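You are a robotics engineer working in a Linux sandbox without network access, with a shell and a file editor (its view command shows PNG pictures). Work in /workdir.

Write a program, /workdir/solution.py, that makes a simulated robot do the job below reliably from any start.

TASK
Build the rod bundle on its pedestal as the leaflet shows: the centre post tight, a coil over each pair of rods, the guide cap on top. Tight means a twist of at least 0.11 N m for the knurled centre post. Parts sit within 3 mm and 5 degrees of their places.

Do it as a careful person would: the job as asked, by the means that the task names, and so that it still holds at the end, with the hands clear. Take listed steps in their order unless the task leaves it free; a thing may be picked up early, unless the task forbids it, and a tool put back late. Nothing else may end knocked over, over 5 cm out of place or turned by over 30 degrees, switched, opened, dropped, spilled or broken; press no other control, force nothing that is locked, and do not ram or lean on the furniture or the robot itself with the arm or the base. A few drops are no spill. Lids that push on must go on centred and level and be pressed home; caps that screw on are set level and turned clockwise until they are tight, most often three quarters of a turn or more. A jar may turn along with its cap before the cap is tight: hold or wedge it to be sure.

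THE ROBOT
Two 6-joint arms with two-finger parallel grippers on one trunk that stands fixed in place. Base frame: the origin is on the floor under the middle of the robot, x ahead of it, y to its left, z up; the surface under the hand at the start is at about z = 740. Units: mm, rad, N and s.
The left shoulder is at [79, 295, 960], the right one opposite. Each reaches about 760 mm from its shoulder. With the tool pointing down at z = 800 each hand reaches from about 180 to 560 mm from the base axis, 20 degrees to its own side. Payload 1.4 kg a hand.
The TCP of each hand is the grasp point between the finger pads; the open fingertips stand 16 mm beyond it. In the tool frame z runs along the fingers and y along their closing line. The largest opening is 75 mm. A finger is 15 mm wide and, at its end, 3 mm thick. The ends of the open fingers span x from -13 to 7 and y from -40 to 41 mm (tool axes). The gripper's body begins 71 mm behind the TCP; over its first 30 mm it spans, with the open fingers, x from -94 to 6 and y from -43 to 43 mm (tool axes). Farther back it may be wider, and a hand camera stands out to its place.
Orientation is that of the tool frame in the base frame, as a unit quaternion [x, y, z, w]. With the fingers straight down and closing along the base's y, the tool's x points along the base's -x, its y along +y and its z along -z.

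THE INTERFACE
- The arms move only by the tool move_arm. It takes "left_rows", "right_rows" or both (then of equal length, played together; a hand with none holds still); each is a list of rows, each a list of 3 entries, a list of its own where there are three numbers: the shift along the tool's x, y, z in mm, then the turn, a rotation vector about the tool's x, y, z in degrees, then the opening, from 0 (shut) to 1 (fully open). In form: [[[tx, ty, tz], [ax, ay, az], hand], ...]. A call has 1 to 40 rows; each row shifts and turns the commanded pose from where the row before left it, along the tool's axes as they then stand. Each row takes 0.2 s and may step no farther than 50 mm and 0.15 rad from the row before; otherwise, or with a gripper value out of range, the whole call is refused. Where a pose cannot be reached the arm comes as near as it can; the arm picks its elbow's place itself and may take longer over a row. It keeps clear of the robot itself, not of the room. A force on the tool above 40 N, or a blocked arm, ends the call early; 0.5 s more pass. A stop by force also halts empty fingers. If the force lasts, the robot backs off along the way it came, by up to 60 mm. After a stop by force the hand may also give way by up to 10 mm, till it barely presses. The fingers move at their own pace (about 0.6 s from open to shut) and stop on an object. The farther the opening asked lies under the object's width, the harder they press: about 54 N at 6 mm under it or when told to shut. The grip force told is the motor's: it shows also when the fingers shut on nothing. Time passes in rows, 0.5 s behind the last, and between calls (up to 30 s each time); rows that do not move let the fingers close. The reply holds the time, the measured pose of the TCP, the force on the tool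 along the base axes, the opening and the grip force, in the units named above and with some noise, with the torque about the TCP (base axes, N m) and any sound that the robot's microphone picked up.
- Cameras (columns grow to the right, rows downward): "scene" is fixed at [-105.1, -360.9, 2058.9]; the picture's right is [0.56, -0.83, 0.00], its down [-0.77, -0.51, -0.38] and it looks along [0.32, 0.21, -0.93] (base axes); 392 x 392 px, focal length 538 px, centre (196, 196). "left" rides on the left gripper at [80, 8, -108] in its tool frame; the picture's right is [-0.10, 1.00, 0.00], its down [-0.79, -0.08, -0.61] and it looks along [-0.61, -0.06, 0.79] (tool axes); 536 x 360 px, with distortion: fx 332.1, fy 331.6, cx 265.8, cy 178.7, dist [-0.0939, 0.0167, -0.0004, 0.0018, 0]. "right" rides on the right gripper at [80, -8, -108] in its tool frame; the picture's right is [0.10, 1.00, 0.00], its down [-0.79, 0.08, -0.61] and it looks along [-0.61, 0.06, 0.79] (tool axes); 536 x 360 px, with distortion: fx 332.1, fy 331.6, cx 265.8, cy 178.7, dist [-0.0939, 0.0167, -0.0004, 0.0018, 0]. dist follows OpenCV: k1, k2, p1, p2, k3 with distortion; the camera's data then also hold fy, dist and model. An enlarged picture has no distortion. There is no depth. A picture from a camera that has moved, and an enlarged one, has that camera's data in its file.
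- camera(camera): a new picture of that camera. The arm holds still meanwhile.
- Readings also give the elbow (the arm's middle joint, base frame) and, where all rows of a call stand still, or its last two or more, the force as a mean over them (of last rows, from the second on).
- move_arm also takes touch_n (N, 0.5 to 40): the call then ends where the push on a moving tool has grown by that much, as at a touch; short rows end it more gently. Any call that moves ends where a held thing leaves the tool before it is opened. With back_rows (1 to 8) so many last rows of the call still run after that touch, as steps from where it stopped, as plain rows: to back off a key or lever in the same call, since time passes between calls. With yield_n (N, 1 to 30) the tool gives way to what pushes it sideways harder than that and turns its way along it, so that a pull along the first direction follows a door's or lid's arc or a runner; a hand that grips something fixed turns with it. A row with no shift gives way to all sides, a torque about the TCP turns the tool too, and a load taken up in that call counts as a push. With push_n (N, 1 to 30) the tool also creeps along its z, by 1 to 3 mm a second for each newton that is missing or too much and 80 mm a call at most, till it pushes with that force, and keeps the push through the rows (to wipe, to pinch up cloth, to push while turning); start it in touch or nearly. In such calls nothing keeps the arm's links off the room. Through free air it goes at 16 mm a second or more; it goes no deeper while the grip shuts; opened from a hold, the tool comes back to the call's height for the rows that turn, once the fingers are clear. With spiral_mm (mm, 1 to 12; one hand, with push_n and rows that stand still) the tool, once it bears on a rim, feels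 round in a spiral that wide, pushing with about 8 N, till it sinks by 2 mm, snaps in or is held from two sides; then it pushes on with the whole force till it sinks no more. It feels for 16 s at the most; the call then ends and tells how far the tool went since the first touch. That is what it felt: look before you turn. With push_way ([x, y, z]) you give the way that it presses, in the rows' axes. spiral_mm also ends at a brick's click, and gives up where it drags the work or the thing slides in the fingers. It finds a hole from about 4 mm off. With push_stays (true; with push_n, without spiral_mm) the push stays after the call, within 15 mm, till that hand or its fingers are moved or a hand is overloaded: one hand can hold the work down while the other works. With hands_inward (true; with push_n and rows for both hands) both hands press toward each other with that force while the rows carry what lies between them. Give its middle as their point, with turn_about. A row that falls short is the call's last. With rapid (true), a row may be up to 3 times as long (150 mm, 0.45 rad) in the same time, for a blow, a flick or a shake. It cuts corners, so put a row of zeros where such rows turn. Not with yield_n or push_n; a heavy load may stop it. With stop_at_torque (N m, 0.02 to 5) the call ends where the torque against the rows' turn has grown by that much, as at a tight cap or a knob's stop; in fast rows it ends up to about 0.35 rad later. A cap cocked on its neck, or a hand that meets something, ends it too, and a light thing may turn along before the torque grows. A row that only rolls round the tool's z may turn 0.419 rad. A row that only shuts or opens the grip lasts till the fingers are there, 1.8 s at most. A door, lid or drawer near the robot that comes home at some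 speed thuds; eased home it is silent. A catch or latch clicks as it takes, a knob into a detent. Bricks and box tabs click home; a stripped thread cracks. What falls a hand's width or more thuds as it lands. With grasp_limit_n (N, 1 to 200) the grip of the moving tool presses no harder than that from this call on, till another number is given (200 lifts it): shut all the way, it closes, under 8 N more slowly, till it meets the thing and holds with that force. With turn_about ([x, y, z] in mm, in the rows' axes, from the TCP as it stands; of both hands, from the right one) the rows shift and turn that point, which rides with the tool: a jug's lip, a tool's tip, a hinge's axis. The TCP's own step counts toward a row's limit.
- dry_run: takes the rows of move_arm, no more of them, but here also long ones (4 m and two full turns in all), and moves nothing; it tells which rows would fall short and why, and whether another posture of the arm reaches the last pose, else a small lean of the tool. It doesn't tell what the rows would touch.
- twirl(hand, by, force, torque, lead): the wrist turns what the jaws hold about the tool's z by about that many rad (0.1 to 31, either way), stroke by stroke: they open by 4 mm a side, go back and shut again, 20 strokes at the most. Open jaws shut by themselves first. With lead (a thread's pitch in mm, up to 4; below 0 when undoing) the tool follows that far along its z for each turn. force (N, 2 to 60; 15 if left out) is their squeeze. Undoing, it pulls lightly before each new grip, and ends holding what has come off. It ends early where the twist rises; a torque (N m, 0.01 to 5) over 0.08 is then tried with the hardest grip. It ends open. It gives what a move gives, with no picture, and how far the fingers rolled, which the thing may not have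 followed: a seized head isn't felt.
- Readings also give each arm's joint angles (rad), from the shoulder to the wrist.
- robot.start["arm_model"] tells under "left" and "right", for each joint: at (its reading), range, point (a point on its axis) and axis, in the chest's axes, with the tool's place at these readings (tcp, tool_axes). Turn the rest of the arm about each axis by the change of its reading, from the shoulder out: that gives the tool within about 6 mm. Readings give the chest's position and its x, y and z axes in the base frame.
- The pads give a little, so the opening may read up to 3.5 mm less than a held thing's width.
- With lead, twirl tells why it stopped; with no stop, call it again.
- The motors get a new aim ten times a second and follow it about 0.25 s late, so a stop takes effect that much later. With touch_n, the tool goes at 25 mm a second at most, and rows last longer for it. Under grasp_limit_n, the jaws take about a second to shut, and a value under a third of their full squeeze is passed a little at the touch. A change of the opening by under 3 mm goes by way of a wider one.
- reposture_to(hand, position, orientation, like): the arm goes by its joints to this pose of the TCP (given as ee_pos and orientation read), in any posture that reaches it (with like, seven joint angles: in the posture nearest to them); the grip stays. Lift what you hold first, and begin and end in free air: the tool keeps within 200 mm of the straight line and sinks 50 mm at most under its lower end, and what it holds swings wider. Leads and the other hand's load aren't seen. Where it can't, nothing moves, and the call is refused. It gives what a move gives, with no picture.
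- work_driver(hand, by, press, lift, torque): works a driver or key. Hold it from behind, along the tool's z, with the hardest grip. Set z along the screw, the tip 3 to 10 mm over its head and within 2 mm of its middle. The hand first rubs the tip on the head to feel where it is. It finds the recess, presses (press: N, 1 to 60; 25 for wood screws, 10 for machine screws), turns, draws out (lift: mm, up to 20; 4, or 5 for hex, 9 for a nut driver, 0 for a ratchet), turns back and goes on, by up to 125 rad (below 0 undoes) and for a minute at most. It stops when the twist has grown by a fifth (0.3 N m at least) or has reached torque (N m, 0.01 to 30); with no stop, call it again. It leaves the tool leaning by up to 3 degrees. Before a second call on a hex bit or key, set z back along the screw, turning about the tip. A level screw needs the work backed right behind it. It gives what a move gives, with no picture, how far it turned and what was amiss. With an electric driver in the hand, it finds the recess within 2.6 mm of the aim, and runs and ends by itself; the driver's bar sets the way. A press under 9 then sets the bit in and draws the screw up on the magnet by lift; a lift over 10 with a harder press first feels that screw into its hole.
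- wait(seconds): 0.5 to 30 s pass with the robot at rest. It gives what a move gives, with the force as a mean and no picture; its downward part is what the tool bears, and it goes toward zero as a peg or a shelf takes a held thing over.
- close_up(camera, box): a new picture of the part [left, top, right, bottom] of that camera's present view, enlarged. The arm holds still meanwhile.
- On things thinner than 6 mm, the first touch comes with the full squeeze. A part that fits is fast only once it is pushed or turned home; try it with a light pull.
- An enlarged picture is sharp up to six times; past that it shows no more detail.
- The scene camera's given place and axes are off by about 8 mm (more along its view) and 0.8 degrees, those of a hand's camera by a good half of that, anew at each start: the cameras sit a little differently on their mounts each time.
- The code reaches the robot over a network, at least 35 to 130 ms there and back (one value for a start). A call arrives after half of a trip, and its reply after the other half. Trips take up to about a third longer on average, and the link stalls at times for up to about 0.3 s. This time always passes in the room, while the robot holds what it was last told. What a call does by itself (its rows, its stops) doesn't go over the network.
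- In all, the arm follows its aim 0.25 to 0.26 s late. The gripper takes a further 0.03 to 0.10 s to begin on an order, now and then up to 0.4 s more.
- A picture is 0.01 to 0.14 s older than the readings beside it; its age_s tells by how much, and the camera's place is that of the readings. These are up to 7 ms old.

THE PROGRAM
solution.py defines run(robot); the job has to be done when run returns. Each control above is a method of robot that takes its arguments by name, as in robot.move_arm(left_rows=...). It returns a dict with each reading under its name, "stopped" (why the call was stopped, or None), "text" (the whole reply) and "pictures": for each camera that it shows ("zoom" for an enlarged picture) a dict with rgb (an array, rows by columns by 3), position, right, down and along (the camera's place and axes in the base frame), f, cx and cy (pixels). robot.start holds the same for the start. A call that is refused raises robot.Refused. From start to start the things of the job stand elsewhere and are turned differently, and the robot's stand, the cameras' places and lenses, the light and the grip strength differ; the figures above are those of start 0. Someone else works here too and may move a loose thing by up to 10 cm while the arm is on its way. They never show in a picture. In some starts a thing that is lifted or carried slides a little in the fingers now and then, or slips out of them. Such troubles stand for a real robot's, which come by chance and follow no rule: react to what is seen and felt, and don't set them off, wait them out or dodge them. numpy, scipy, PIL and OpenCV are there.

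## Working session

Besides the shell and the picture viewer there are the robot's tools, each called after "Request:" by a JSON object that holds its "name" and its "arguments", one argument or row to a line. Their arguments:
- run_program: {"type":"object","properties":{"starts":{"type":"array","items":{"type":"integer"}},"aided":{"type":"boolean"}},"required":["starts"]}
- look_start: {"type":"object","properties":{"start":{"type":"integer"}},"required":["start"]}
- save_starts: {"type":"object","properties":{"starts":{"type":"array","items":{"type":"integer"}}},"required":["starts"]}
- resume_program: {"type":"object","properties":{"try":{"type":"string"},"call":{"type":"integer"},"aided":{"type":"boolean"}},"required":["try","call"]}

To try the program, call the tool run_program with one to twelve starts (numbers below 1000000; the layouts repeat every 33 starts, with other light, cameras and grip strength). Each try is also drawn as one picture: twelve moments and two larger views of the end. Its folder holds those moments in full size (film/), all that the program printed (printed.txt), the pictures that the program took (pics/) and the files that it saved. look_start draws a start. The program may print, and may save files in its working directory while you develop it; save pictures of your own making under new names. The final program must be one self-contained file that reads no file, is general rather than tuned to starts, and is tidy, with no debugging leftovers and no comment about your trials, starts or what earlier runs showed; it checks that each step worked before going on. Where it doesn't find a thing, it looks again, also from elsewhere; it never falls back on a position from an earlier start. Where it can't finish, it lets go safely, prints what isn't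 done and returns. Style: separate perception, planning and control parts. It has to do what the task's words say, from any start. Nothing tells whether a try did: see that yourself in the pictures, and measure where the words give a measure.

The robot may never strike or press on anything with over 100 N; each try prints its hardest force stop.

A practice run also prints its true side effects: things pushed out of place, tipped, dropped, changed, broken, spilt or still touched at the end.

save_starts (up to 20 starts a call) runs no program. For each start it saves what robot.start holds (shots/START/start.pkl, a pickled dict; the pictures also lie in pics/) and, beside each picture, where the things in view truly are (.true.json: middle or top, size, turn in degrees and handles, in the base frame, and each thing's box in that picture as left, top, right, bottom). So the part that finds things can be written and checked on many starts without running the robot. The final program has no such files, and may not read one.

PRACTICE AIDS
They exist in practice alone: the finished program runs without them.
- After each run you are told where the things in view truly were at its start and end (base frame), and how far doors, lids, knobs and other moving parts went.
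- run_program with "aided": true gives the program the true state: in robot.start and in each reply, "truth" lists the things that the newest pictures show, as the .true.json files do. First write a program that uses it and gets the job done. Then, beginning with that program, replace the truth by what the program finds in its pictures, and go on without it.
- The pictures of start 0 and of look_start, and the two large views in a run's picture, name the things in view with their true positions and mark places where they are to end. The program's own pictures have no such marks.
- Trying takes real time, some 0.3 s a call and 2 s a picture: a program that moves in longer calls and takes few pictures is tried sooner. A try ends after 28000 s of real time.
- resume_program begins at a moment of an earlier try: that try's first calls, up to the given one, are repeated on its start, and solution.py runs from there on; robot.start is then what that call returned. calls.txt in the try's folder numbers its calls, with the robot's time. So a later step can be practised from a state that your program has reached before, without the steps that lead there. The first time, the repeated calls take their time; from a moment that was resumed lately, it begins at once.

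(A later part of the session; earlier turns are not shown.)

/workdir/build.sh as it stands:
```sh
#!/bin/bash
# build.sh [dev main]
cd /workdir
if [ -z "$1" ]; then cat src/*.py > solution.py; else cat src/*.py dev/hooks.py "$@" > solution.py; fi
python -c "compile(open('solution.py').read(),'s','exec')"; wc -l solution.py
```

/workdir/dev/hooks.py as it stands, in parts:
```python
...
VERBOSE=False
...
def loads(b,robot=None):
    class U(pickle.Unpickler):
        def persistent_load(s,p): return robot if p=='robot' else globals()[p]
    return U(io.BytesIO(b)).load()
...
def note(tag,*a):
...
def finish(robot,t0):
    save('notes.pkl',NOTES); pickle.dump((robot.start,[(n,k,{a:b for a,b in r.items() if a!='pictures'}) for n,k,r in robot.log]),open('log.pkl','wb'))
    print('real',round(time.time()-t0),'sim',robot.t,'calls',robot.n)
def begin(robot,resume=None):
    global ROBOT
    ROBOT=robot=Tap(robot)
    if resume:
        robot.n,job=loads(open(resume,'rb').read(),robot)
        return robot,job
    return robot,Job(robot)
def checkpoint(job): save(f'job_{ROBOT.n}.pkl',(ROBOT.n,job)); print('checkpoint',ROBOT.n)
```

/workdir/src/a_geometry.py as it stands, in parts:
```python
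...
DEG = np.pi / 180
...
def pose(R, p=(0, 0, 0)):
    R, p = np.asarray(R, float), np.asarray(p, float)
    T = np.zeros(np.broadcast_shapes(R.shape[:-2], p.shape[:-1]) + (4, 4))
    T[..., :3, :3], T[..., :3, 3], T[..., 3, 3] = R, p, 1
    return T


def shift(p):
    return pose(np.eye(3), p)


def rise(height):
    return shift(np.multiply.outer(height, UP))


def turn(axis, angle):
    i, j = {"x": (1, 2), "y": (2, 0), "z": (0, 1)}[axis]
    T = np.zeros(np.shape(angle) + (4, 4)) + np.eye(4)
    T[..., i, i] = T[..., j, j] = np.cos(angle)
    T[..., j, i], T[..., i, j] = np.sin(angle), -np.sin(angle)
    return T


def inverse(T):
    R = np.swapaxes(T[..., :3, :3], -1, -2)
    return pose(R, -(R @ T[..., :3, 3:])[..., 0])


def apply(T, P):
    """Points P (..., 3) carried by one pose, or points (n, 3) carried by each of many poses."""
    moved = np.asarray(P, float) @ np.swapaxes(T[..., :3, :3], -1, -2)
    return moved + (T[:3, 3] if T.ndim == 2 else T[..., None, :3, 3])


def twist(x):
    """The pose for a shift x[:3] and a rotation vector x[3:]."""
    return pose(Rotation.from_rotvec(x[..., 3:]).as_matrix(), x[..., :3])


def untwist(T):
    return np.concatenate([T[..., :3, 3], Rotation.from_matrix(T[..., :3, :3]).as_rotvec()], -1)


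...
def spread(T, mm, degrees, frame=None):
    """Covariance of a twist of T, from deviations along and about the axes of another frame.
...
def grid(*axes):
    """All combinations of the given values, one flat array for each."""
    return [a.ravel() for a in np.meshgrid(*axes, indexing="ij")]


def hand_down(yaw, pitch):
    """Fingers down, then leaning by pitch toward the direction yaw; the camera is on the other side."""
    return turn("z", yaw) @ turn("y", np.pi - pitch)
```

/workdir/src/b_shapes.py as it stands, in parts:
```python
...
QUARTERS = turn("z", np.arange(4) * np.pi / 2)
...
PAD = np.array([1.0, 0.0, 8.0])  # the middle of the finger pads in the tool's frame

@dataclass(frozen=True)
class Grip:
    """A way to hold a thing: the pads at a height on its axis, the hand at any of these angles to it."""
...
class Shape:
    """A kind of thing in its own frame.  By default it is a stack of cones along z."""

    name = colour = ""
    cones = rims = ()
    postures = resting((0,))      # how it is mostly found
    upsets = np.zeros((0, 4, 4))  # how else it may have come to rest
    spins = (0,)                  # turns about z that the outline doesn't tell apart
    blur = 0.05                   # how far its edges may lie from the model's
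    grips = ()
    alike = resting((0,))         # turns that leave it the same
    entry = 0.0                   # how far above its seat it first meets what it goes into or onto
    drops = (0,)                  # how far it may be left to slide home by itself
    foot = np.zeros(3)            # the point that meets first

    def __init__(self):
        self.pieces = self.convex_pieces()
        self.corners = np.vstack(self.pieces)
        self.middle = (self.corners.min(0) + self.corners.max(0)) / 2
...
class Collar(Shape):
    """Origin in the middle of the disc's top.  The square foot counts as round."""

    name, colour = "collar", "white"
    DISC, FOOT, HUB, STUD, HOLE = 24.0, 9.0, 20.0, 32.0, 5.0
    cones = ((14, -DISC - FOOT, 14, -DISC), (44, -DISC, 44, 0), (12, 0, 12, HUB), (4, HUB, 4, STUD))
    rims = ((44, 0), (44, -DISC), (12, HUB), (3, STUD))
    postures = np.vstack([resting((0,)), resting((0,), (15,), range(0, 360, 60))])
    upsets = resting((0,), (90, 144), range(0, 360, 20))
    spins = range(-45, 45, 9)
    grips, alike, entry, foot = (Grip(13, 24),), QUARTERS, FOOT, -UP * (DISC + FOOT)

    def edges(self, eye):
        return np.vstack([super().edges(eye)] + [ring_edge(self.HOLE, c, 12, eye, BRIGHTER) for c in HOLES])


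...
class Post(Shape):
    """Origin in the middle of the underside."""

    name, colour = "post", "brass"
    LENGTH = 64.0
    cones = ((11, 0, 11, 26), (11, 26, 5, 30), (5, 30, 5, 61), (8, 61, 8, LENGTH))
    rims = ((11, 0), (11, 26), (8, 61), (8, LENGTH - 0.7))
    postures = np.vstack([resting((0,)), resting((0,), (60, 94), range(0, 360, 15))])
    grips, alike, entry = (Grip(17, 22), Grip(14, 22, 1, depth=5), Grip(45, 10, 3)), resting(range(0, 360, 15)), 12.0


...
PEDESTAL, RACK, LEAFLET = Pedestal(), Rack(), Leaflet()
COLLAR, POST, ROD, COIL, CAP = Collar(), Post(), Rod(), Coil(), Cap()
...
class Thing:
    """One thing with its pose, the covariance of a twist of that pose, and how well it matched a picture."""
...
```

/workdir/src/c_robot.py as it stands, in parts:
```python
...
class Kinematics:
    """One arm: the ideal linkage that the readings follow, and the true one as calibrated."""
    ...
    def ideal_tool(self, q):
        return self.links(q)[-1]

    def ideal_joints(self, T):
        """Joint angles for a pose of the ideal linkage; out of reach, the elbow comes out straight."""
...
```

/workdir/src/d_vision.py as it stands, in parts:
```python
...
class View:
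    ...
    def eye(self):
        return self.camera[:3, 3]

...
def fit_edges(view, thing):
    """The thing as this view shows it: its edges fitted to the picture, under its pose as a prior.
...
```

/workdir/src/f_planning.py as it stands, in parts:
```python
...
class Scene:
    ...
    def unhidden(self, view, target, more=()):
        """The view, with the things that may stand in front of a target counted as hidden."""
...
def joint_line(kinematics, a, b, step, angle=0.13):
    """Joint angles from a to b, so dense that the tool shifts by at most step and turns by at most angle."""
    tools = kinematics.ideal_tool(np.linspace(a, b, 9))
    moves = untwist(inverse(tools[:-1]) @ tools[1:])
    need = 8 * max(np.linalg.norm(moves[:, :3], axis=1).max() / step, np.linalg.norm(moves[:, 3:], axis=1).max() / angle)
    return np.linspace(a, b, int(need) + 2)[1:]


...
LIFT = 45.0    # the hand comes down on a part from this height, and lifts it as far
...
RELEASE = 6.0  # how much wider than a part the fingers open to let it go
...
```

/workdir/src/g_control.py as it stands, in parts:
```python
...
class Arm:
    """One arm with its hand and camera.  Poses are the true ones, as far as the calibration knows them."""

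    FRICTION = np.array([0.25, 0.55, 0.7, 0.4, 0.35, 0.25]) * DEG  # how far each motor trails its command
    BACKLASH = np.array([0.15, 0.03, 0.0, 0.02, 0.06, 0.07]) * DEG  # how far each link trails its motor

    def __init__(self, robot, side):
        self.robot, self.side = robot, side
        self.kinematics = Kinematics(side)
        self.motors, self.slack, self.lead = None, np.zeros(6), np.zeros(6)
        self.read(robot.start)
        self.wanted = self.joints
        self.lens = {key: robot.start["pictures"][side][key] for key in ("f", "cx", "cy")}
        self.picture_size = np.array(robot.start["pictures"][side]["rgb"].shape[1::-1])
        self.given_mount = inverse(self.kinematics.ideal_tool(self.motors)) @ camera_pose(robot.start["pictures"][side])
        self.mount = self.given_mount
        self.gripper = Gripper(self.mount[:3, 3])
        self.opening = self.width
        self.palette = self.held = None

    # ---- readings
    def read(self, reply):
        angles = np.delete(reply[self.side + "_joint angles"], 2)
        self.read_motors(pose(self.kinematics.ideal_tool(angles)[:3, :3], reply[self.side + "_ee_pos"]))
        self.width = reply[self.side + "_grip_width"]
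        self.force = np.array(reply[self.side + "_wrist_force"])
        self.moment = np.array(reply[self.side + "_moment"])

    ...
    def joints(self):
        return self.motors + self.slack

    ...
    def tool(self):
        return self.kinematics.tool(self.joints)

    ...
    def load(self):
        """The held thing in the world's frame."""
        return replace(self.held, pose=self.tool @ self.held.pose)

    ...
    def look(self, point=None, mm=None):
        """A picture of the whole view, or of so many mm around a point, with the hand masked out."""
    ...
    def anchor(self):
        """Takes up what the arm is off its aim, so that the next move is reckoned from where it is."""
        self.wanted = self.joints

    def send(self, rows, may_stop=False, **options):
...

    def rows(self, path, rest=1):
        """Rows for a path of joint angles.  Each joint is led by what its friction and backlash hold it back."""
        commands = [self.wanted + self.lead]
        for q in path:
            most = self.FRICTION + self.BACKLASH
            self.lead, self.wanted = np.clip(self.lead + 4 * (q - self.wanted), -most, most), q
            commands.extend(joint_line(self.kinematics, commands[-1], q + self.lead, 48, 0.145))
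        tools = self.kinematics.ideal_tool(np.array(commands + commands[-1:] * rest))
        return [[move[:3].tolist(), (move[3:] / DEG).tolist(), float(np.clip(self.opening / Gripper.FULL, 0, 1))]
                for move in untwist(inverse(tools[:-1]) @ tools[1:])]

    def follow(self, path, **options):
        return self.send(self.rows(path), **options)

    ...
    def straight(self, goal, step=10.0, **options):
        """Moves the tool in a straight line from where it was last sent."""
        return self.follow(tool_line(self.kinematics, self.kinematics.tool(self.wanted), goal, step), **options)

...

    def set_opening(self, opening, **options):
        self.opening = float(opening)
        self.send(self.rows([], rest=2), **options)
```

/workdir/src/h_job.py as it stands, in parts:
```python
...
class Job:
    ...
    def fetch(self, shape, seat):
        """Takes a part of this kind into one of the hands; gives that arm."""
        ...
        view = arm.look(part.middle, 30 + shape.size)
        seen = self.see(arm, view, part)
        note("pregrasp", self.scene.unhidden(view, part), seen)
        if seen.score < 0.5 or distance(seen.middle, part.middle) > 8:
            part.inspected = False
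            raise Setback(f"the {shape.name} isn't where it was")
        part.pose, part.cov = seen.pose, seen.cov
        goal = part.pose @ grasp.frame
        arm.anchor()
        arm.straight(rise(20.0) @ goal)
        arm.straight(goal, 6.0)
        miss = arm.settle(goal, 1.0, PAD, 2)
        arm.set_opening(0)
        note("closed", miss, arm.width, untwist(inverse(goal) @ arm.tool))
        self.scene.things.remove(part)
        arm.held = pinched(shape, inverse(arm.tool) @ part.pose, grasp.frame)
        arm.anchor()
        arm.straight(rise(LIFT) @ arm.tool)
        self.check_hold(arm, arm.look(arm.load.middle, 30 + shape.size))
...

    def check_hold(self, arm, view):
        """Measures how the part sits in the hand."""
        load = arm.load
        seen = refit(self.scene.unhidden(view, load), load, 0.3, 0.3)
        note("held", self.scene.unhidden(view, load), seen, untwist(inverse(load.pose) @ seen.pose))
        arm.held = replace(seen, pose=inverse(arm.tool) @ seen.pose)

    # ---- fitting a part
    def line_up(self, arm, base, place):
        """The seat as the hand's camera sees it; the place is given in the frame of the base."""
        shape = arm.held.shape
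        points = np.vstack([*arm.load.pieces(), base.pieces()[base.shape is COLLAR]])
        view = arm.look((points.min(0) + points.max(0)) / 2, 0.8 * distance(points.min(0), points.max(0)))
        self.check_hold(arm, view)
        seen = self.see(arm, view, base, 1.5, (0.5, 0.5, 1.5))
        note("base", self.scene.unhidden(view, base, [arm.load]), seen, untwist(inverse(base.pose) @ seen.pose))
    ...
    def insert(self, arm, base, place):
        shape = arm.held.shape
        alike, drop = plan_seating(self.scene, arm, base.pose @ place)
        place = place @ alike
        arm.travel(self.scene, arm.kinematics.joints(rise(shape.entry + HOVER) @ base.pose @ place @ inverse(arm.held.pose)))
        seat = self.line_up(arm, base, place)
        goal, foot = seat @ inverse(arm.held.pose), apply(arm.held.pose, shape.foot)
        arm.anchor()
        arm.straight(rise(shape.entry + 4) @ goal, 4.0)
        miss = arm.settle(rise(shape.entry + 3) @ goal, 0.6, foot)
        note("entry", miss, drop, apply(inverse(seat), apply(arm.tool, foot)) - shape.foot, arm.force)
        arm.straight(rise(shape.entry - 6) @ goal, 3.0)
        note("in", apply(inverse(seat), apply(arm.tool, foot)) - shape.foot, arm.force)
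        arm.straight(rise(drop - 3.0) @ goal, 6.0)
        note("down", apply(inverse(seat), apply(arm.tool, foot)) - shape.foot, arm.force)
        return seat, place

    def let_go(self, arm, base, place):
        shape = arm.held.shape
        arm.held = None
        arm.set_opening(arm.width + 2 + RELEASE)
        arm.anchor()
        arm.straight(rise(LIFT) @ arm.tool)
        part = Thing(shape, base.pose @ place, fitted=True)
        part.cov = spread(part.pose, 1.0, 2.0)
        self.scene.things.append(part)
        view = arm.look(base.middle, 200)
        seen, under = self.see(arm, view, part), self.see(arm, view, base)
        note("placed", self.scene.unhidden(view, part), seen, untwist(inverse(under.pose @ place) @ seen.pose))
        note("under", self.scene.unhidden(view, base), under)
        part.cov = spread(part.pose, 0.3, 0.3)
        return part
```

```bash
cd /workdir && python - <<'E'
p='src/g_control.py'; s=open(p).read()
s=s.replace('''  # how far each link trails its motor

''','''  # how far each link trails its motor
    STIFFNESS = np.array([80, 80, 80, 10, 10, 10]) * 1000.0         # N mm per rad

''')
s=s.replace("self.motors, self.slack, self.lead = None, np.zeros(6), np.zeros(6)","self.motors, self.slack, self.lead, self.brace = None, np.zeros(6), np.zeros(6), np.zeros(6)")
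s=s.replace("        self.palette = self.held = None\n","        self.palette = self.held = None\n        self.bearing = 0.0  # the weight that hangs in the hand\n")
old=s[s.index('    def rows(self'):s.index('        tools = self.kinematics.ideal_tool(np.array(commands')]
new='''    def sag(self, q):
        """How far the soft joints give under the weight in the hand."""
        if not self.bearing:
            return np.zeros(6)
        heights = apply(self.kinematics.ideal_tool(q + 1e-4 * np.eye(7, 6)), [self.held.middle])[:, 0, 2]
        return self.bearing * (heights[:6] - heights[6]) / 1e-4 / self.STIFFNESS

    def rows(self, path, rest=1):
        """Rows for a path of joint angles.  Each joint is led by what friction, backlash and load hold it back."""
        commands = [self.wanted + self.lead + self.brace]
        for q in path:
            most = self.FRICTION + self.BACKLASH
            self.lead, self.wanted, self.brace = np.clip(self.lead + 4 * (q - self.wanted), -most, most), q, self.sag(q)
            commands.extend(joint_line(self.kinematics, commands[-1], q + self.lead + self.brace, 48, 0.145))
'''
s=s.replace(old,new)
s=s.replace('''    def set_opening(self''','''    def relax(self):
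        """Stops pressing on, or bearing, what the hand touches."""
        self.bearing = 0.0
        self.follow([self.joints])

    def set_opening(self''')
open(p,'w').write(s)

p='src/b_shapes.py'; s=open(p).read()
s=s.replace("    grips = ()\n","    weight = 0.0                  # in N\n    grips = ()\n")
s=s.replace("    grips, alike, entry, foot = (Grip(13, 24),), QUARTERS, FOOT","    weight = 4.5\n    grips, alike, entry, foot = (Grip(13, 24),), QUARTERS, FOOT")
s=s.replace("    grips, alike, entry = (Grip(17, 22)","    weight = 1.0\n    grips, alike, entry = (Grip(17, 22)")
open(p,'w').write(s)

p='src/e_finding.py'; s=open(p).read()
s=s.replace('''@dataclass
class Sighting:''','''def fit_held(view, tool, held):
    """The part in a hand, in the tool's frame.  Where it isn't as before, it is sought slid and swung."""
    T = tool @ held.pose
    loose = spread(T, (2, 0.5, 2), (1, 4, 3), tool @ shift(PAD))
    best = fit_edges(view, Thing(held.shape, T, held.cov + loose / 50))
    for reach in (0, 1) if best.score < 0.93 else ():
        if reach and best.score > 0.7:
            break
        slide, swing = grid(reach * np.arange(-15, 16, 5), reach * np.arange(-30, 31, 6)) if reach else ([0], [0])
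        for s, a in zip(slide, swing):
            start = tool @ shift(PAD) @ turn("y", a * DEG) @ shift(-PAD) @ held.pose @ rise(float(s))
            fit = fit_edges(view, Thing(held.shape, start, loose))
            fit = fit_edges(view, Thing(held.shape, fit.pose, loose))
            if fit.score > best.score + 0.04:
                best = fit
    return replace(best, pose=inverse(tool) @ best.pose)


@dataclass
class Sighting:''')
open(p,'w').write(s)

p='src/h_job.py'; s=open(p).read()
old=s[s.index('        load = arm.load\n        seen = refit'):s.index('    # ---- fitting a part')]
new='''        before, view = arm.held, self.scene.unhidden(view, arm.load)
        arm.held = fit_held(view, arm.tool, arm.held)
        note("held", view, arm.load, untwist(shift(-PAD) @ arm.held.pose @ inverse(before.pose) @ shift(PAD)))

'''
s=s.replace(old,new)
s=s.replace("        arm.anchor()\n        arm.straight(rise(LIFT) @ arm.tool)\n        self.check_hold","        arm.relax()\n        arm.bearing = shape.weight\n        arm.straight(rise(LIFT) @ arm.tool)\n        self.check_hold")
old=s[s.index('        arm.anchor()\n        arm.straight(rise(shape.entry + 4)'):s.index('        return seat, place')]
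new='''        def off():
            return apply(inverse(seat), apply(arm.tool, foot)) - shape.foot

        note("hover", off(), (arm.joints - arm.wanted) / DEG * np.r_[1, 1, 1, DEG, DEG, DEG])
        for height in (11, 8, 5, 2):
            arm.anchor()
            arm.straight(rise(shape.entry + height) @ goal, 4.0)
            note("ease", height, off(), (arm.joints - arm.wanted) / DEG * np.r_[1, 1, 1, DEG, DEG, DEG], np.round(arm.lead / DEG, 1).tolist())
        arm.anchor()
        arm.straight(rise(shape.entry - 6) @ goal, 3.0)
        note("in", off(), arm.force)
        arm.straight(rise(drop - 3.0) @ goal, 6.0)
        note("down", off(), arm.force)
'''
s=s.replace(old,new)
s=s.replace("""        arm.held = None
        arm.set_opening(arm.width + 2 + RELEASE)
        arm.anchor()
""","""        arm.relax()
        arm.held = None
        arm.set_opening(arm.width + 2 + RELEASE)
        arm.anchor()
""")
open(p,'w').write(s)
E
cat > dev/m3.py <<'E'
def run(robot):
    t0=time.time(); robot,job=begin(robot,'/workdir/runs/011_start29/job_64.pkl')
    global VERBOSE; VERBOSE=True
    try:
        for a in job.arms: a.brace=np.zeros(6); a.bearing=0.
        arm=job.arms[1]; arm.bearing=4.5; arm.brace=arm.sag(arm.joints)*0
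        place=rise(PEDESTAL.SOCKET_HEIGHT+COLLAR.DISC)
        seat,place=job.insert(arm,job.pedestal,place)
        job.collar=job.let_go(arm,job.pedestal,place); checkpoint(job)
        place=rise(COLLAR.HUB)
        arm=job.fetch(POST,job.collar.pose@place); checkpoint(job)
        seat,place=job.insert(arm,job.collar,place)
        job.dev=seat,place; checkpoint(job)
        v=arm.look(seat[:3,3],100); job.check_hold(arm,v)
    except Exception: traceback.print_exc(file=sys.stdout)
    finish(robot,t0)
E
./build.sh dev/m3.py
```

```text
1690 solution.py
```

Request:
{"name": "resume_program", "arguments": {
  "try": "011_start29",
  "call": 64
}}

```text
start 29: the program ran to its end; ended at 178 s after 33 calls; force stops 0; side effects: rods post is still touched; picture: runs/013_start29/film.png
truly, at the start (base frame, mm): rod collar middle [266.0, -331.0, 776.0], turned -169.0 degrees; blue-tipped rod middle [386.0, 262.0, 810.0], turned -90.0 degrees; blue-tipped rod middle [386.0, 224.0, 810.0], turned -90.0 degrees; blue-tipped rod middle [386.0, 186.0, 810.0], turned -90.0 degrees; blue-tipped rod middle [386.0, 148.0, 810.0], turned -90.0 degrees; blue-tipped rod middle [430.0, 262.0, 810.0], turned -90.0 degrees; blue-tipped rod middle [430.0, 224.0, 810.0], turned -90.0 degrees; blue-tipped rod middle [430.0, 186.0, 810.0], turned -90.0 degrees; blue-tipped rod middle [430.0, 148.0, 810.0], turned -90.0 degrees; tied copper coil middle [623.0, 342.0, 757.0], turned -95.0 degrees; tied copper coil middle [479.0, 337.0, 757.0], turned 169.0 degrees; tied copper coil middle [481.0, 201.0, 762.0], turned 56.0 degrees; tied copper coil middle [213.0, 80.0, 757.0], turned -163.0 degrees; guide cap middle [412.0, -384.0, 762.0], turned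 111.0 degrees; knurled centre post middle [229.0, -114.0, 772.0], turned -81.0 degrees; setting pedestal middle [380.0, -10.0, 761.0], turned -90.0 degrees
truly, at the end (base frame, mm): rod collar middle [380.0, -10.0, 806.0], turned 90.0 degrees; blue-tipped rod middle [386.0, 262.0, 810.0], turned -90.0 degrees; blue-tipped rod middle [386.0, 224.0, 810.0], turned -90.0 degrees; blue-tipped rod middle [386.0, 186.0, 810.0], turned -90.0 degrees; blue-tipped rod middle [386.0, 148.0, 810.0], turned -90.0 degrees; blue-tipped rod middle [430.0, 262.0, 810.0], turned -90.0 degrees; blue-tipped rod middle [430.0, 224.0, 810.0], turned -90.0 degrees; blue-tipped rod middle [430.0, 186.0, 810.0], turned -90.0 degrees; blue-tipped rod middle [430.0, 148.0, 810.0], turned -90.0 degrees; tied copper coil middle [623.0, 342.0, 757.0], turned -95.0 degrees; tied copper coil middle [479.0, 337.0, 757.0], turned 169.0 degrees; tied copper coil middle [481.0, 201.0, 762.0], turned 56.0 degrees; tied copper coil middle [213.0, 80.0, 757.0], turned -163.0 degrees; guide cap middle [412.0, -384.0, 762.0], turned 111.0 degrees; knurled centre post middle [380.0, -10.0, 863.0], turned 144.0 degrees; setting pedestal middle [380.0, -10.0, 761.0], turned -90.0 degrees
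[66 124s] held: collar [387.6 -15.5 830.3] tilt 0.6 sc 0.91 [ 0.   0.  -0.1 -0.   0.1 -0. ]
[66 124s] base: pedestal [385.1 -11.8 756.3] tilt 0.1 sc 0.97 [-0.5  0.1  0.3  0.1 -0.1 -0. ]
[66 124s] hover: [-3.8 -2.8 24.4] [-0.3 -0.3 -0.1  0.4  0.6 -0.2]
[67 125s] ease: 11 [-0.5 -0.9 20.4] [ 0.1  0.1 -0.5  0.5  0.4  0.1] [0.4, 0.6, 0.7, -0.4, -0.4, 0.3]
[68 126s] ease: 8 [ 1.2  0.7 16.4] [ 0.1  0.2 -0.  -0.1 -0.3  0.1] [0.1, 0.6, 0.7, -0.4, -0.4, -0.1]
[69 127s] ease: 5 [ 0.4 -0.2 13.3] [-0.   0.1  0.  -0.2 -0.1 -0. ] [-0.1, 0.6, 0.7, -0.4, 0.4, -0.3]
[70 128s] ease: 2 [-0.4  1.3 10.8] [-0.  -0.2  0.4 -0.1 -0.1 -0. ] [-0.0, 0.6, 0.7, -0.4, 0.4, -0.3]
[71 130s] in: [ 0.3 -0.4  3.9] [-0.7 -0.7 -4.1]
[72 131s] down: [ 0.4 -0.6  2.3] [-0.7 -0.7 -0.9]
[76 135s] placed: collar [386.  -12.5 807.6] tilt 0.6 sc 0.92 [ 0.1  0.1  1.8 -0.3 -0.2  0.1]
[76 135s] under: pedestal [386.2 -12.4 756.3] tilt 0.3 sc 1.00
checkpoint 76
[78 143s] inspect: post [ 234.  -115.6  770.8] tilt 0.2 sc 0.92
[78 143s] grasp: right cost 3.0 w 22/46 pitch 0 h 17 post [ 234.  -115.6  770.8] tilt 0.2 sc 0.92
[80 153s] pregrasp: post [ 233.8 -114.1  770.8] tilt 1.1 sc 0.83
[85 159s] closed: 2.65 21.00 [ 1.1 -1.5  0.3  0.1  0.7  0.2]
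[88 162s] held: post [ 243.3 -110.1  818.8] tilt 0.4 sc 0.87 [-0.7  0.2 -0.7 -0.2 -1.1 -0.1]
checkpoint 88
[90 170s] held: post [384.4 -13.  883.5] tilt 0.3 sc 0.89 [ 0.1  0.   0.  -0.   0.1 -0. ]
[90 170s] base: collar [385.1 -11.5 806.8] tilt 0.7 sc 0.92 [ 0.5  0.4  1.3 -0.5  0.5  0.1]
[90 170s] hover: [ 1.6  0.9 24.1] [-0.1 -0.3  0.7 -0.3 -0.2  0.5]
[91 171s] ease: 11 [-4.3 -0.5 23.6] [ 0.3  0.5 -1.   0.   0.2 -0.3] [0.4, 0.6, -0.7, -0.4, 0.4, -0.3]
[92 173s] ease: 8 [ 4.6  0.6 15. ] [-0.3  0.3  0.7  0.  -0.3 -0.1] [-0.4, -0.6, 0.7, -0.4, -0.3, 0.3]
[93 174s] ease: 5 [-1.3 -0.3 18.9] [ 0.1 -0.3  0.  -0.2 -0.   0.1] [0.4, -0.6, -0.4, -0.4, 0.4, 0.3]
[94 175s] ease: 2 [ 2.5 -0.4 13.8] [ 0.1 -0.4  0.7 -0.1  0.2  0.1] [0.0, 0.6, 0.7, -0.4, 0.4, -0.1]
[95 176s] in: [-0.1  1.6  7.3] [-1.8 -0.7  0.5]
[96 178s] down: [-0.   0.7  4. ] [ 0.5 -0.2  3.9]
checkpoint 96
[97 178s] held: post [385.3 -12.5 862.8] tilt 0.1 sc 0.93 [-0.   0.   0.1  0.   0.5 -0. ]
real 101 sim 177.6 calls 97
```

```bash
cd /workdir && cat > dev/k4.py <<'E'
exec(open('dev/lib.py').read())
start,log=pickle.load(open(sys.argv[1]+'/log.pkl','rb')); side=sys.argv[2]; n0=int(sys.argv[3])
k=Kinematics(side)
def Q(r):
    q=np.delete(r[side+'_joint angles'],2); return k.ideal_joints(pose(k.ideal_tool(q)[:3,:3],r[side+'_ee_pos']))
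n,job=loads(open(sys.argv[4],'rb').read()); arm=[a for a in job.arms if a.side==side][0]
cmd=k.ideal_tool(arm.wanted+arm.lead); pc=k.ideal_joints(cmd); pq=arm.motors
for i,(name,kw,r) in enumerate(log):
    if name!='move_arm' or side+'_rows' not in kw: continue
    for row in kw[side+'_rows']: cmd=cmd@twist(np.r_[row[0],np.array(row[1])*DEG])
    q=Q(r); c=k.ideal_joints(cmd)
    print(n0+i+1,len(kw[side+'_rows']),'dc',np.clip((c-pc)/DEG,-9,9),'dq',np.clip((q-pq)/DEG,-9,9),'e',(c-q)/DEG); pc,pq=c,q
E
python dev/k4.py runs/013_start29 right 64 runs/011_start29/job_64.pkl
```

```text
65 23 dc [ 9.  9. -9.  9. -9.  9.] dq [ 9.  9. -9.  9. -9.  9.] e [ 0.55 -0.34  0.14 -0.5  -2.86  0.23]
67 3 dc [ 0.37  0.34  0.76 -1.24 -0.6   0.26] dq [ 0.44  0.36  0.54 -0.9  -0.17  0.39] e [ 0.48 -0.36  0.36 -0.83 -3.29  0.1 ]
68 2 dc [-0.32  0.18  0.73 -1.   -0.42 -0.54] dq [-0.25  0.32  0.72 -1.06 -0.69 -0.01] e [ 0.41 -0.51  0.37 -0.77 -3.02 -0.42]
69 2 dc [-0.3   0.12  0.27 -0.48  1.09 -0.31] dq [-0.12  0.23  0.3  -0.65  0.29 -0.24] e [ 0.24 -0.62  0.34 -0.61 -2.22 -0.49]
70 2 dc [ 0.08  0.17  0.22 -0.36  0.1   0.08] dq [ 0.03 -0.01  0.62 -0.51 -0.    0.15] e [ 0.29 -0.44 -0.06 -0.46 -2.12 -0.56]
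71 4 dc [ 0.14  0.96  0.21 -1.26  0.1   0.11] dq [ 0.08  0.96  0.04 -1.12  0.   -0.27] e [ 0.34 -0.44  0.11 -0.6  -2.02 -0.17]
72 3 dc [ 0.04  0.62  0.42 -1.03 -0.    0.04] dq [ 0.05  0.34 -0.19  0.01 -0.    0.17] e [ 0.33 -0.16  0.72 -1.64 -2.02 -0.3 ]
73 2 dc [-0.18 -0.1  -1.48  1.83  2.22 -0.3 ] dq [-0.02  0.07 -0.39  0.57  0.51 -0.13] e [ 0.17 -0.32 -0.37 -0.38 -0.31 -0.48]
74 2 dc [0. 0. 0. 0. 0. 0.] dq [ 0.09  0.15 -0.16  0.14  0.   -0.03] e [ 0.08 -0.47 -0.2  -0.52 -0.31 -0.45]
75 6 dc [-0.37 -4.08 -4.03  8.09  0.01 -0.1 ] dq [-0.43 -3.75 -4.59  7.32  0.   -0.09] e [ 0.14 -0.8   0.36  0.25 -0.31 -0.46]
77 14 dc [ 9. -9.  9. -9.  9. -9.] dq [ 9. -9.  9. -9.  9. -9.] e [ 0.91  0.4   1.43 -1.3  -0.06  0.09]
79 23 dc [ 5.2   5.46  3.97 -6.89 -9.   -9.  ] dq [ 5.23  5.44  4.74 -7.66 -9.   -9.  ] e [ 0.88  0.42  0.66 -0.52 -0.69  0.15]
81 4 dc [ 0.32  5.04 -1.06 -3.91  1.56  0.8 ] dq [ 0.3   5.05 -0.54 -3.88  0.8   0.53] e [ 0.9   0.41  0.14 -0.55  0.06  0.43]
82 5 dc [ 0.07  3.55  1.73 -4.48 -0.01  0.07] dq [ 0.27  3.32  1.24 -4.56  0.11  0.22] e [ 0.7   0.65  0.63 -0.47 -0.06  0.28]
83 2 dc [-0.44  0.15  0.24 -0.02 -1.02 -0.35] dq [-0.29  0.16  0.38 -0.26 -0.63 -0.06] e [ 0.55  0.63  0.49 -0.23 -0.45 -0.01]
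84 2 dc [-0.44 -0.1  -0.7   1.08  1.12 -0.35] dq [-0.26  0.06 -0.16  0.79  0.63 -0.15] e [ 0.37  0.46 -0.04  0.06  0.04 -0.22]
85 2 dc [0. 0. 0. 0. 0. 0.] dq [ 0.03  0.4  -0.52  0.18  0.17  0.03] e [ 0.34  0.06  0.48 -0.11 -0.13 -0.25]
86 2 dc [-0.26  0.57 -1.39  0.68  0.38  0.01] dq [-0.41  0.77 -1.4   0.8   0.   -0.13] e [ 0.5  -0.14  0.49 -0.24  0.25 -0.11]
87 6 dc [-0.52 -7.93 -4.06  9.    0.1  -0.31] dq [-0.35 -7.22 -3.57  9.    0.34 -0.35] e [ 0.33 -0.85 -0.01  0.34  0.   -0.07]
89 27 dc [-9.    9.   -9.    9.   -4.22  9.  ] dq [-9.    9.   -9.    9.   -3.44  9.  ] e [ 0.32  0.41  0.86 -0.63 -0.78 -0.25]
91 2 dc [ 1.15  0.22 -1.65 -0.19  1.73 -0.83] dq [ 0.99  0.8  -1.41 -0.08  1.2  -0.61] e [ 0.48 -0.17  0.62 -0.74 -0.26 -0.47]
92 3 dc [-1.08 -1.46  2.72 -0.56 -0.84  0.9 ] dq [-0.84 -0.06  2.11 -0.56 -0.57  0.3 ] e [ 0.25 -1.57  1.23 -0.74 -0.53  0.12]
93 3 dc [ 1.09 -0.17 -1.32 -0.64  0.97  0.12] dq [ 0.68 -0.45 -0.23 -0.81  0.4   0.22] e [ 0.66 -1.29  0.14 -0.57  0.04  0.02]
94 3 dc [-0.46  1.64  1.44 -0.41  0.01 -0.51] dq [-0.17  0.15  1.02 -0.48  0.17 -0.06] e [ 0.37  0.19  0.56 -0.5  -0.12 -0.43]
95 4 dc [-0.39  0.9   0.36 -1.45 -0.86 -0.32] dq [-0.33  0.88  0.06 -1.11 -0.12 -0.21] e [ 0.31  0.21  0.86 -0.84 -0.87 -0.53]
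96 3 dc [ 0.08  0.63  1.07 -1.71 -0.    0.08] dq [-0.06  0.23  0.46 -0.68 -0.4  -0.28] e [ 0.44  0.62  1.48 -1.86 -0.47 -0.17]
```

```bash
cd /workdir && cat > dev/m4.py <<'E'
def run(robot):
    t0=time.time(); robot,job=begin(robot)
    try:
        arm=job.arms[1]; k=arm.kinematics; arm.FRICTION=arm.BACKLASH=np.zeros(6); rng=np.random.default_rng(1); out=[]
        def rec(tag): out.append((tag,robot.t,arm.wanted.copy(),arm.motors.copy()))
        q0=k.joints(shift((400,-170,930))@hand_down(20*DEG,10*DEG))
        arm.follow(joint_line(k,arm.wanted,q0,30)); rec('go')
        for i in range(3): arm.read(robot.wait(seconds=.5)); rec('wait')
        # slow ramps, all joints
        for sgn in (1,-1,1):
            for i in range(12):
                arm.send(arm.rows([arm.wanted+sgn*np.array([1,1,-1,-1,1,1])*.25*DEG],rest=0)); rec('ramp')
            for i in range(2): arm.read(robot.wait(seconds=1)); rec('wait')
        # single joints
        for j in (1,2,3):
          for sgn in (1,-1):
            for i in range(8):
                arm.send(arm.rows([arm.wanted+sgn*np.eye(6)[j]*.3*DEG],rest=0)); rec(f'j{j}')
        # vertical approaches with different pace
        T=k.tool(q0)
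        for step in (10,5,2.5,10,5,2.5,10,5):
            arm.straight(rise(25.)@T); arm.straight(shift(rng.normal(size=3)*(3,3,0))@rise(20.)@T,10.); arm.straight(T,float(step)); rec(f'down{step}'); arm.read(robot.wait(seconds=1)); rec('wait')
        for tag,t,w,m in out: print(tag,round(t,1),'q',(m-q0)/DEG,'e',(w-m)/DEG,k.ideal_tool(m)[:3,3]-k.ideal_tool(w)[:3,3])
    except Exception: traceback.print_exc(file=sys.stdout)
    finish(robot,t0)
E
./build.sh dev/m4.py
```

```text
1699 solution.py
```

Request:
{"name": "run_program", "arguments": {
  "starts": [29]
}}

```text
start 29: the program ran to its end; ended at 129 s after 126 calls; force stops 0; side effects: none; picture: runs/014_start29/film.png
truly, at the start (base frame, mm): rod collar middle [266.0, -331.0, 776.0], turned -169.0 degrees; blue-tipped rod middle [386.0, 262.0, 810.0], turned -90.0 degrees; blue-tipped rod middle [386.0, 224.0, 810.0], turned -90.0 degrees; blue-tipped rod middle [386.0, 186.0, 810.0], turned -90.0 degrees; blue-tipped rod middle [386.0, 148.0, 810.0], turned -90.0 degrees; blue-tipped rod middle [430.0, 262.0, 810.0], turned -90.0 degrees; blue-tipped rod middle [430.0, 224.0, 810.0], turned -90.0 degrees; blue-tipped rod middle [430.0, 186.0, 810.0], turned -90.0 degrees; blue-tipped rod middle [430.0, 148.0, 810.0], turned -90.0 degrees; tied copper coil middle [623.0, 342.0, 757.0], turned -95.0 degrees; tied copper coil middle [479.0, 337.0, 757.0], turned 169.0 degrees; tied copper coil middle [481.0, 201.0, 762.0], turned 56.0 degrees; tied copper coil middle [213.0, 80.0, 757.0], turned -163.0 degrees; guide cap middle [412.0, -384.0, 762.0], turned 111.0 degrees; knurled centre post middle [229.0, -114.0, 772.0], turned -81.0 degrees; setting pedestal middle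 [380.0, -10.0, 761.0], turned -90.0 degrees
truly, at the end (base frame, mm): rod collar middle [266.0, -331.0, 776.0], turned -169.0 degrees; blue-tipped rod middle [386.0, 262.0, 810.0], turned -90.0 degrees; blue-tipped rod middle [386.0, 224.0, 810.0], turned -90.0 degrees; blue-tipped rod middle [386.0, 186.0, 810.0], turned -90.0 degrees; blue-tipped rod middle [386.0, 148.0, 810.0], turned -90.0 degrees; blue-tipped rod middle [430.0, 262.0, 810.0], turned -90.0 degrees; blue-tipped rod middle [430.0, 224.0, 810.0], turned -90.0 degrees; blue-tipped rod middle [430.0, 186.0, 810.0], turned -90.0 degrees; blue-tipped rod middle [430.0, 148.0, 810.0], turned -90.0 degrees; tied copper coil middle [623.0, 342.0, 757.0], turned -95.0 degrees; tied copper coil middle [479.0, 337.0, 757.0], turned 169.0 degrees; tied copper coil middle [481.0, 201.0, 762.0], turned 56.0 degrees; tied copper coil middle [213.0, 80.0, 757.0], turned -163.0 degrees; guide cap middle [412.0, -384.0, 762.0], turned 111.0 degrees; knurled centre post middle [229.0, -114.0, 772.0], turned -81.0 degrees; collar board middle [385.0, -255.0, 749.0], turned -98.0 degrees
  3.37 -2.76 -1.08  3.07  2.73] e [ 0.11 -0.37 -0.24 -0.12 -0.07  0.27] [-1.33 -1.83 -3.4 ]
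j3 77.7 q [ 2.85  3.39 -2.85 -1.29  3.07  2.75] e [ 0.15 -0.39 -0.15 -0.21 -0.07  0.25] [-1.2  -2.04 -3.12]
j3 78.5 q [ 2.87  3.33 -2.79 -1.4   3.07  2.77] e [ 0.13 -0.33 -0.21 -0.4  -0.07  0.23] [-2.17 -2.36 -3.05]
j3 79.3 q [ 2.79  3.34 -3.09 -1.92  2.94  2.7 ] e [ 0.21 -0.34  0.09 -0.18  0.06  0.3 ] [ 0.06 -1.58 -1.78]
j3 80.1 q [ 2.9   3.41 -3.31 -1.89  3.07  2.86] e [ 0.1  -0.41  0.31 -0.51 -0.07  0.14] [-0.51 -1.3  -1.33]
j3 80.9 q [ 2.87  3.36 -3.24 -2.42  3.06  2.83] e [ 0.13 -0.36  0.24 -0.28 -0.06  0.17] [ 0.22 -1.21 -1.27]
j3 81.7 q [ 2.93  3.38 -3.27 -2.41  3.07  2.89] e [ 0.07 -0.38  0.27 -0.59 -0.07  0.11] [-1.04 -1.33 -1.33]
down10 85.8 q [ 0.17  0.36 -0.58  0.51  0.54  0.42] e [-0.17 -0.36  0.58 -0.51 -0.54 -0.42] [ 0.5 -0.   0.4]
wait 87.4 q [ 0.15  0.35 -0.57  0.5   0.54  0.4 ] e [-0.15 -0.35  0.57 -0.5  -0.54 -0.4 ] [ 0.5 -0.1  0.4]
down5 91.6 q [ 0.29 -0.06 -0.56  0.56  0.54  0.48] e [-0.29  0.06  0.56 -0.56 -0.54 -0.48] [0.1 0.7 2.8]
wait 93.2 q [ 0.27 -0.07 -0.53  0.53  0.54  0.46] e [-0.27  0.07  0.53 -0.53 -0.54 -0.46] [0.1 0.6 2.7]
down2.5 98.2 q [ 0.26 -0.27 -0.52  0.56  0.27  0.16] e [-0.26  0.27  0.52 -0.56 -0.27 -0.16] [-0.1  1.   3.9]
wait 99.7 q [ 0.24 -0.27 -0.49  0.53  0.27  0.14] e [-0.24  0.27  0.49 -0.53 -0.27 -0.14] [-0.1  0.9  3.8]
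down10 103.5 q [ 0.05 -0.27 -0.43  0.41  0.26 -0.05] e [-0.05  0.27  0.43 -0.41 -0.26  0.05] [ 0.6 -0.3  3.5]
wait 105.1 q [ 0.05 -0.27 -0.41  0.39  0.26 -0.05] e [-0.05  0.27  0.41 -0.39 -0.26  0.05] [ 0.6 -0.3  3.4]
down5 109.3 q [ 0.1  -0.36 -0.01  0.42  0.25 -0.11] e [-0.1   0.36  0.01 -0.42 -0.25  0.11] [-1.4 -0.7  2.2]
wait 110.8 q [ 0.1  -0.3  -0.07  0.48  0.25 -0.11] e [-0.1   0.3   0.07 -0.48 -0.25  0.11] [-1.4 -0.7  2.1]
down2.5 115.8 q [ 0.19 -0.33 -0.01  0.22  0.26 -0.08] e [-0.19  0.33  0.01 -0.22 -0.26  0.08] [-0.8  0.1  2. ]
wait 117.4 q [ 0.18 -0.35  0.03  0.2   0.26 -0.09] e [-0.18  0.35 -0.03 -0.2  -0.26  0.09] [-0.9 -0.   2. ]
down10 121.2 q [ 0.02 -0.45  0.14  0.14  0.26 -0.08] e [-0.02  0.45 -0.14 -0.14 -0.26  0.08] [-0.7 -1.   2.1]
wait 122.8 q [ 0.02 -0.47  0.18  0.11  0.26 -0.07] e [-0.02  0.47 -0.18 -0.11 -0.26  0.07] [-0.8 -1.   2. ]
down5 127.0 q [ 0.06 -0.54 -0.13  0.26  0.26  0.08] e [-0.06  0.54  0.13 -0.26 -0.26 -0.08] [-0.1 -0.4  3.8]
wait 128.5 q [ 0.06 -0.45 -0.23  0.39  0.27  0.08] e [-0.06  0.45  0.23 -0.39 -0.27 -0.08] [-0.2 -0.4  3.7]
real 131 sim 128.5 calls 126
```

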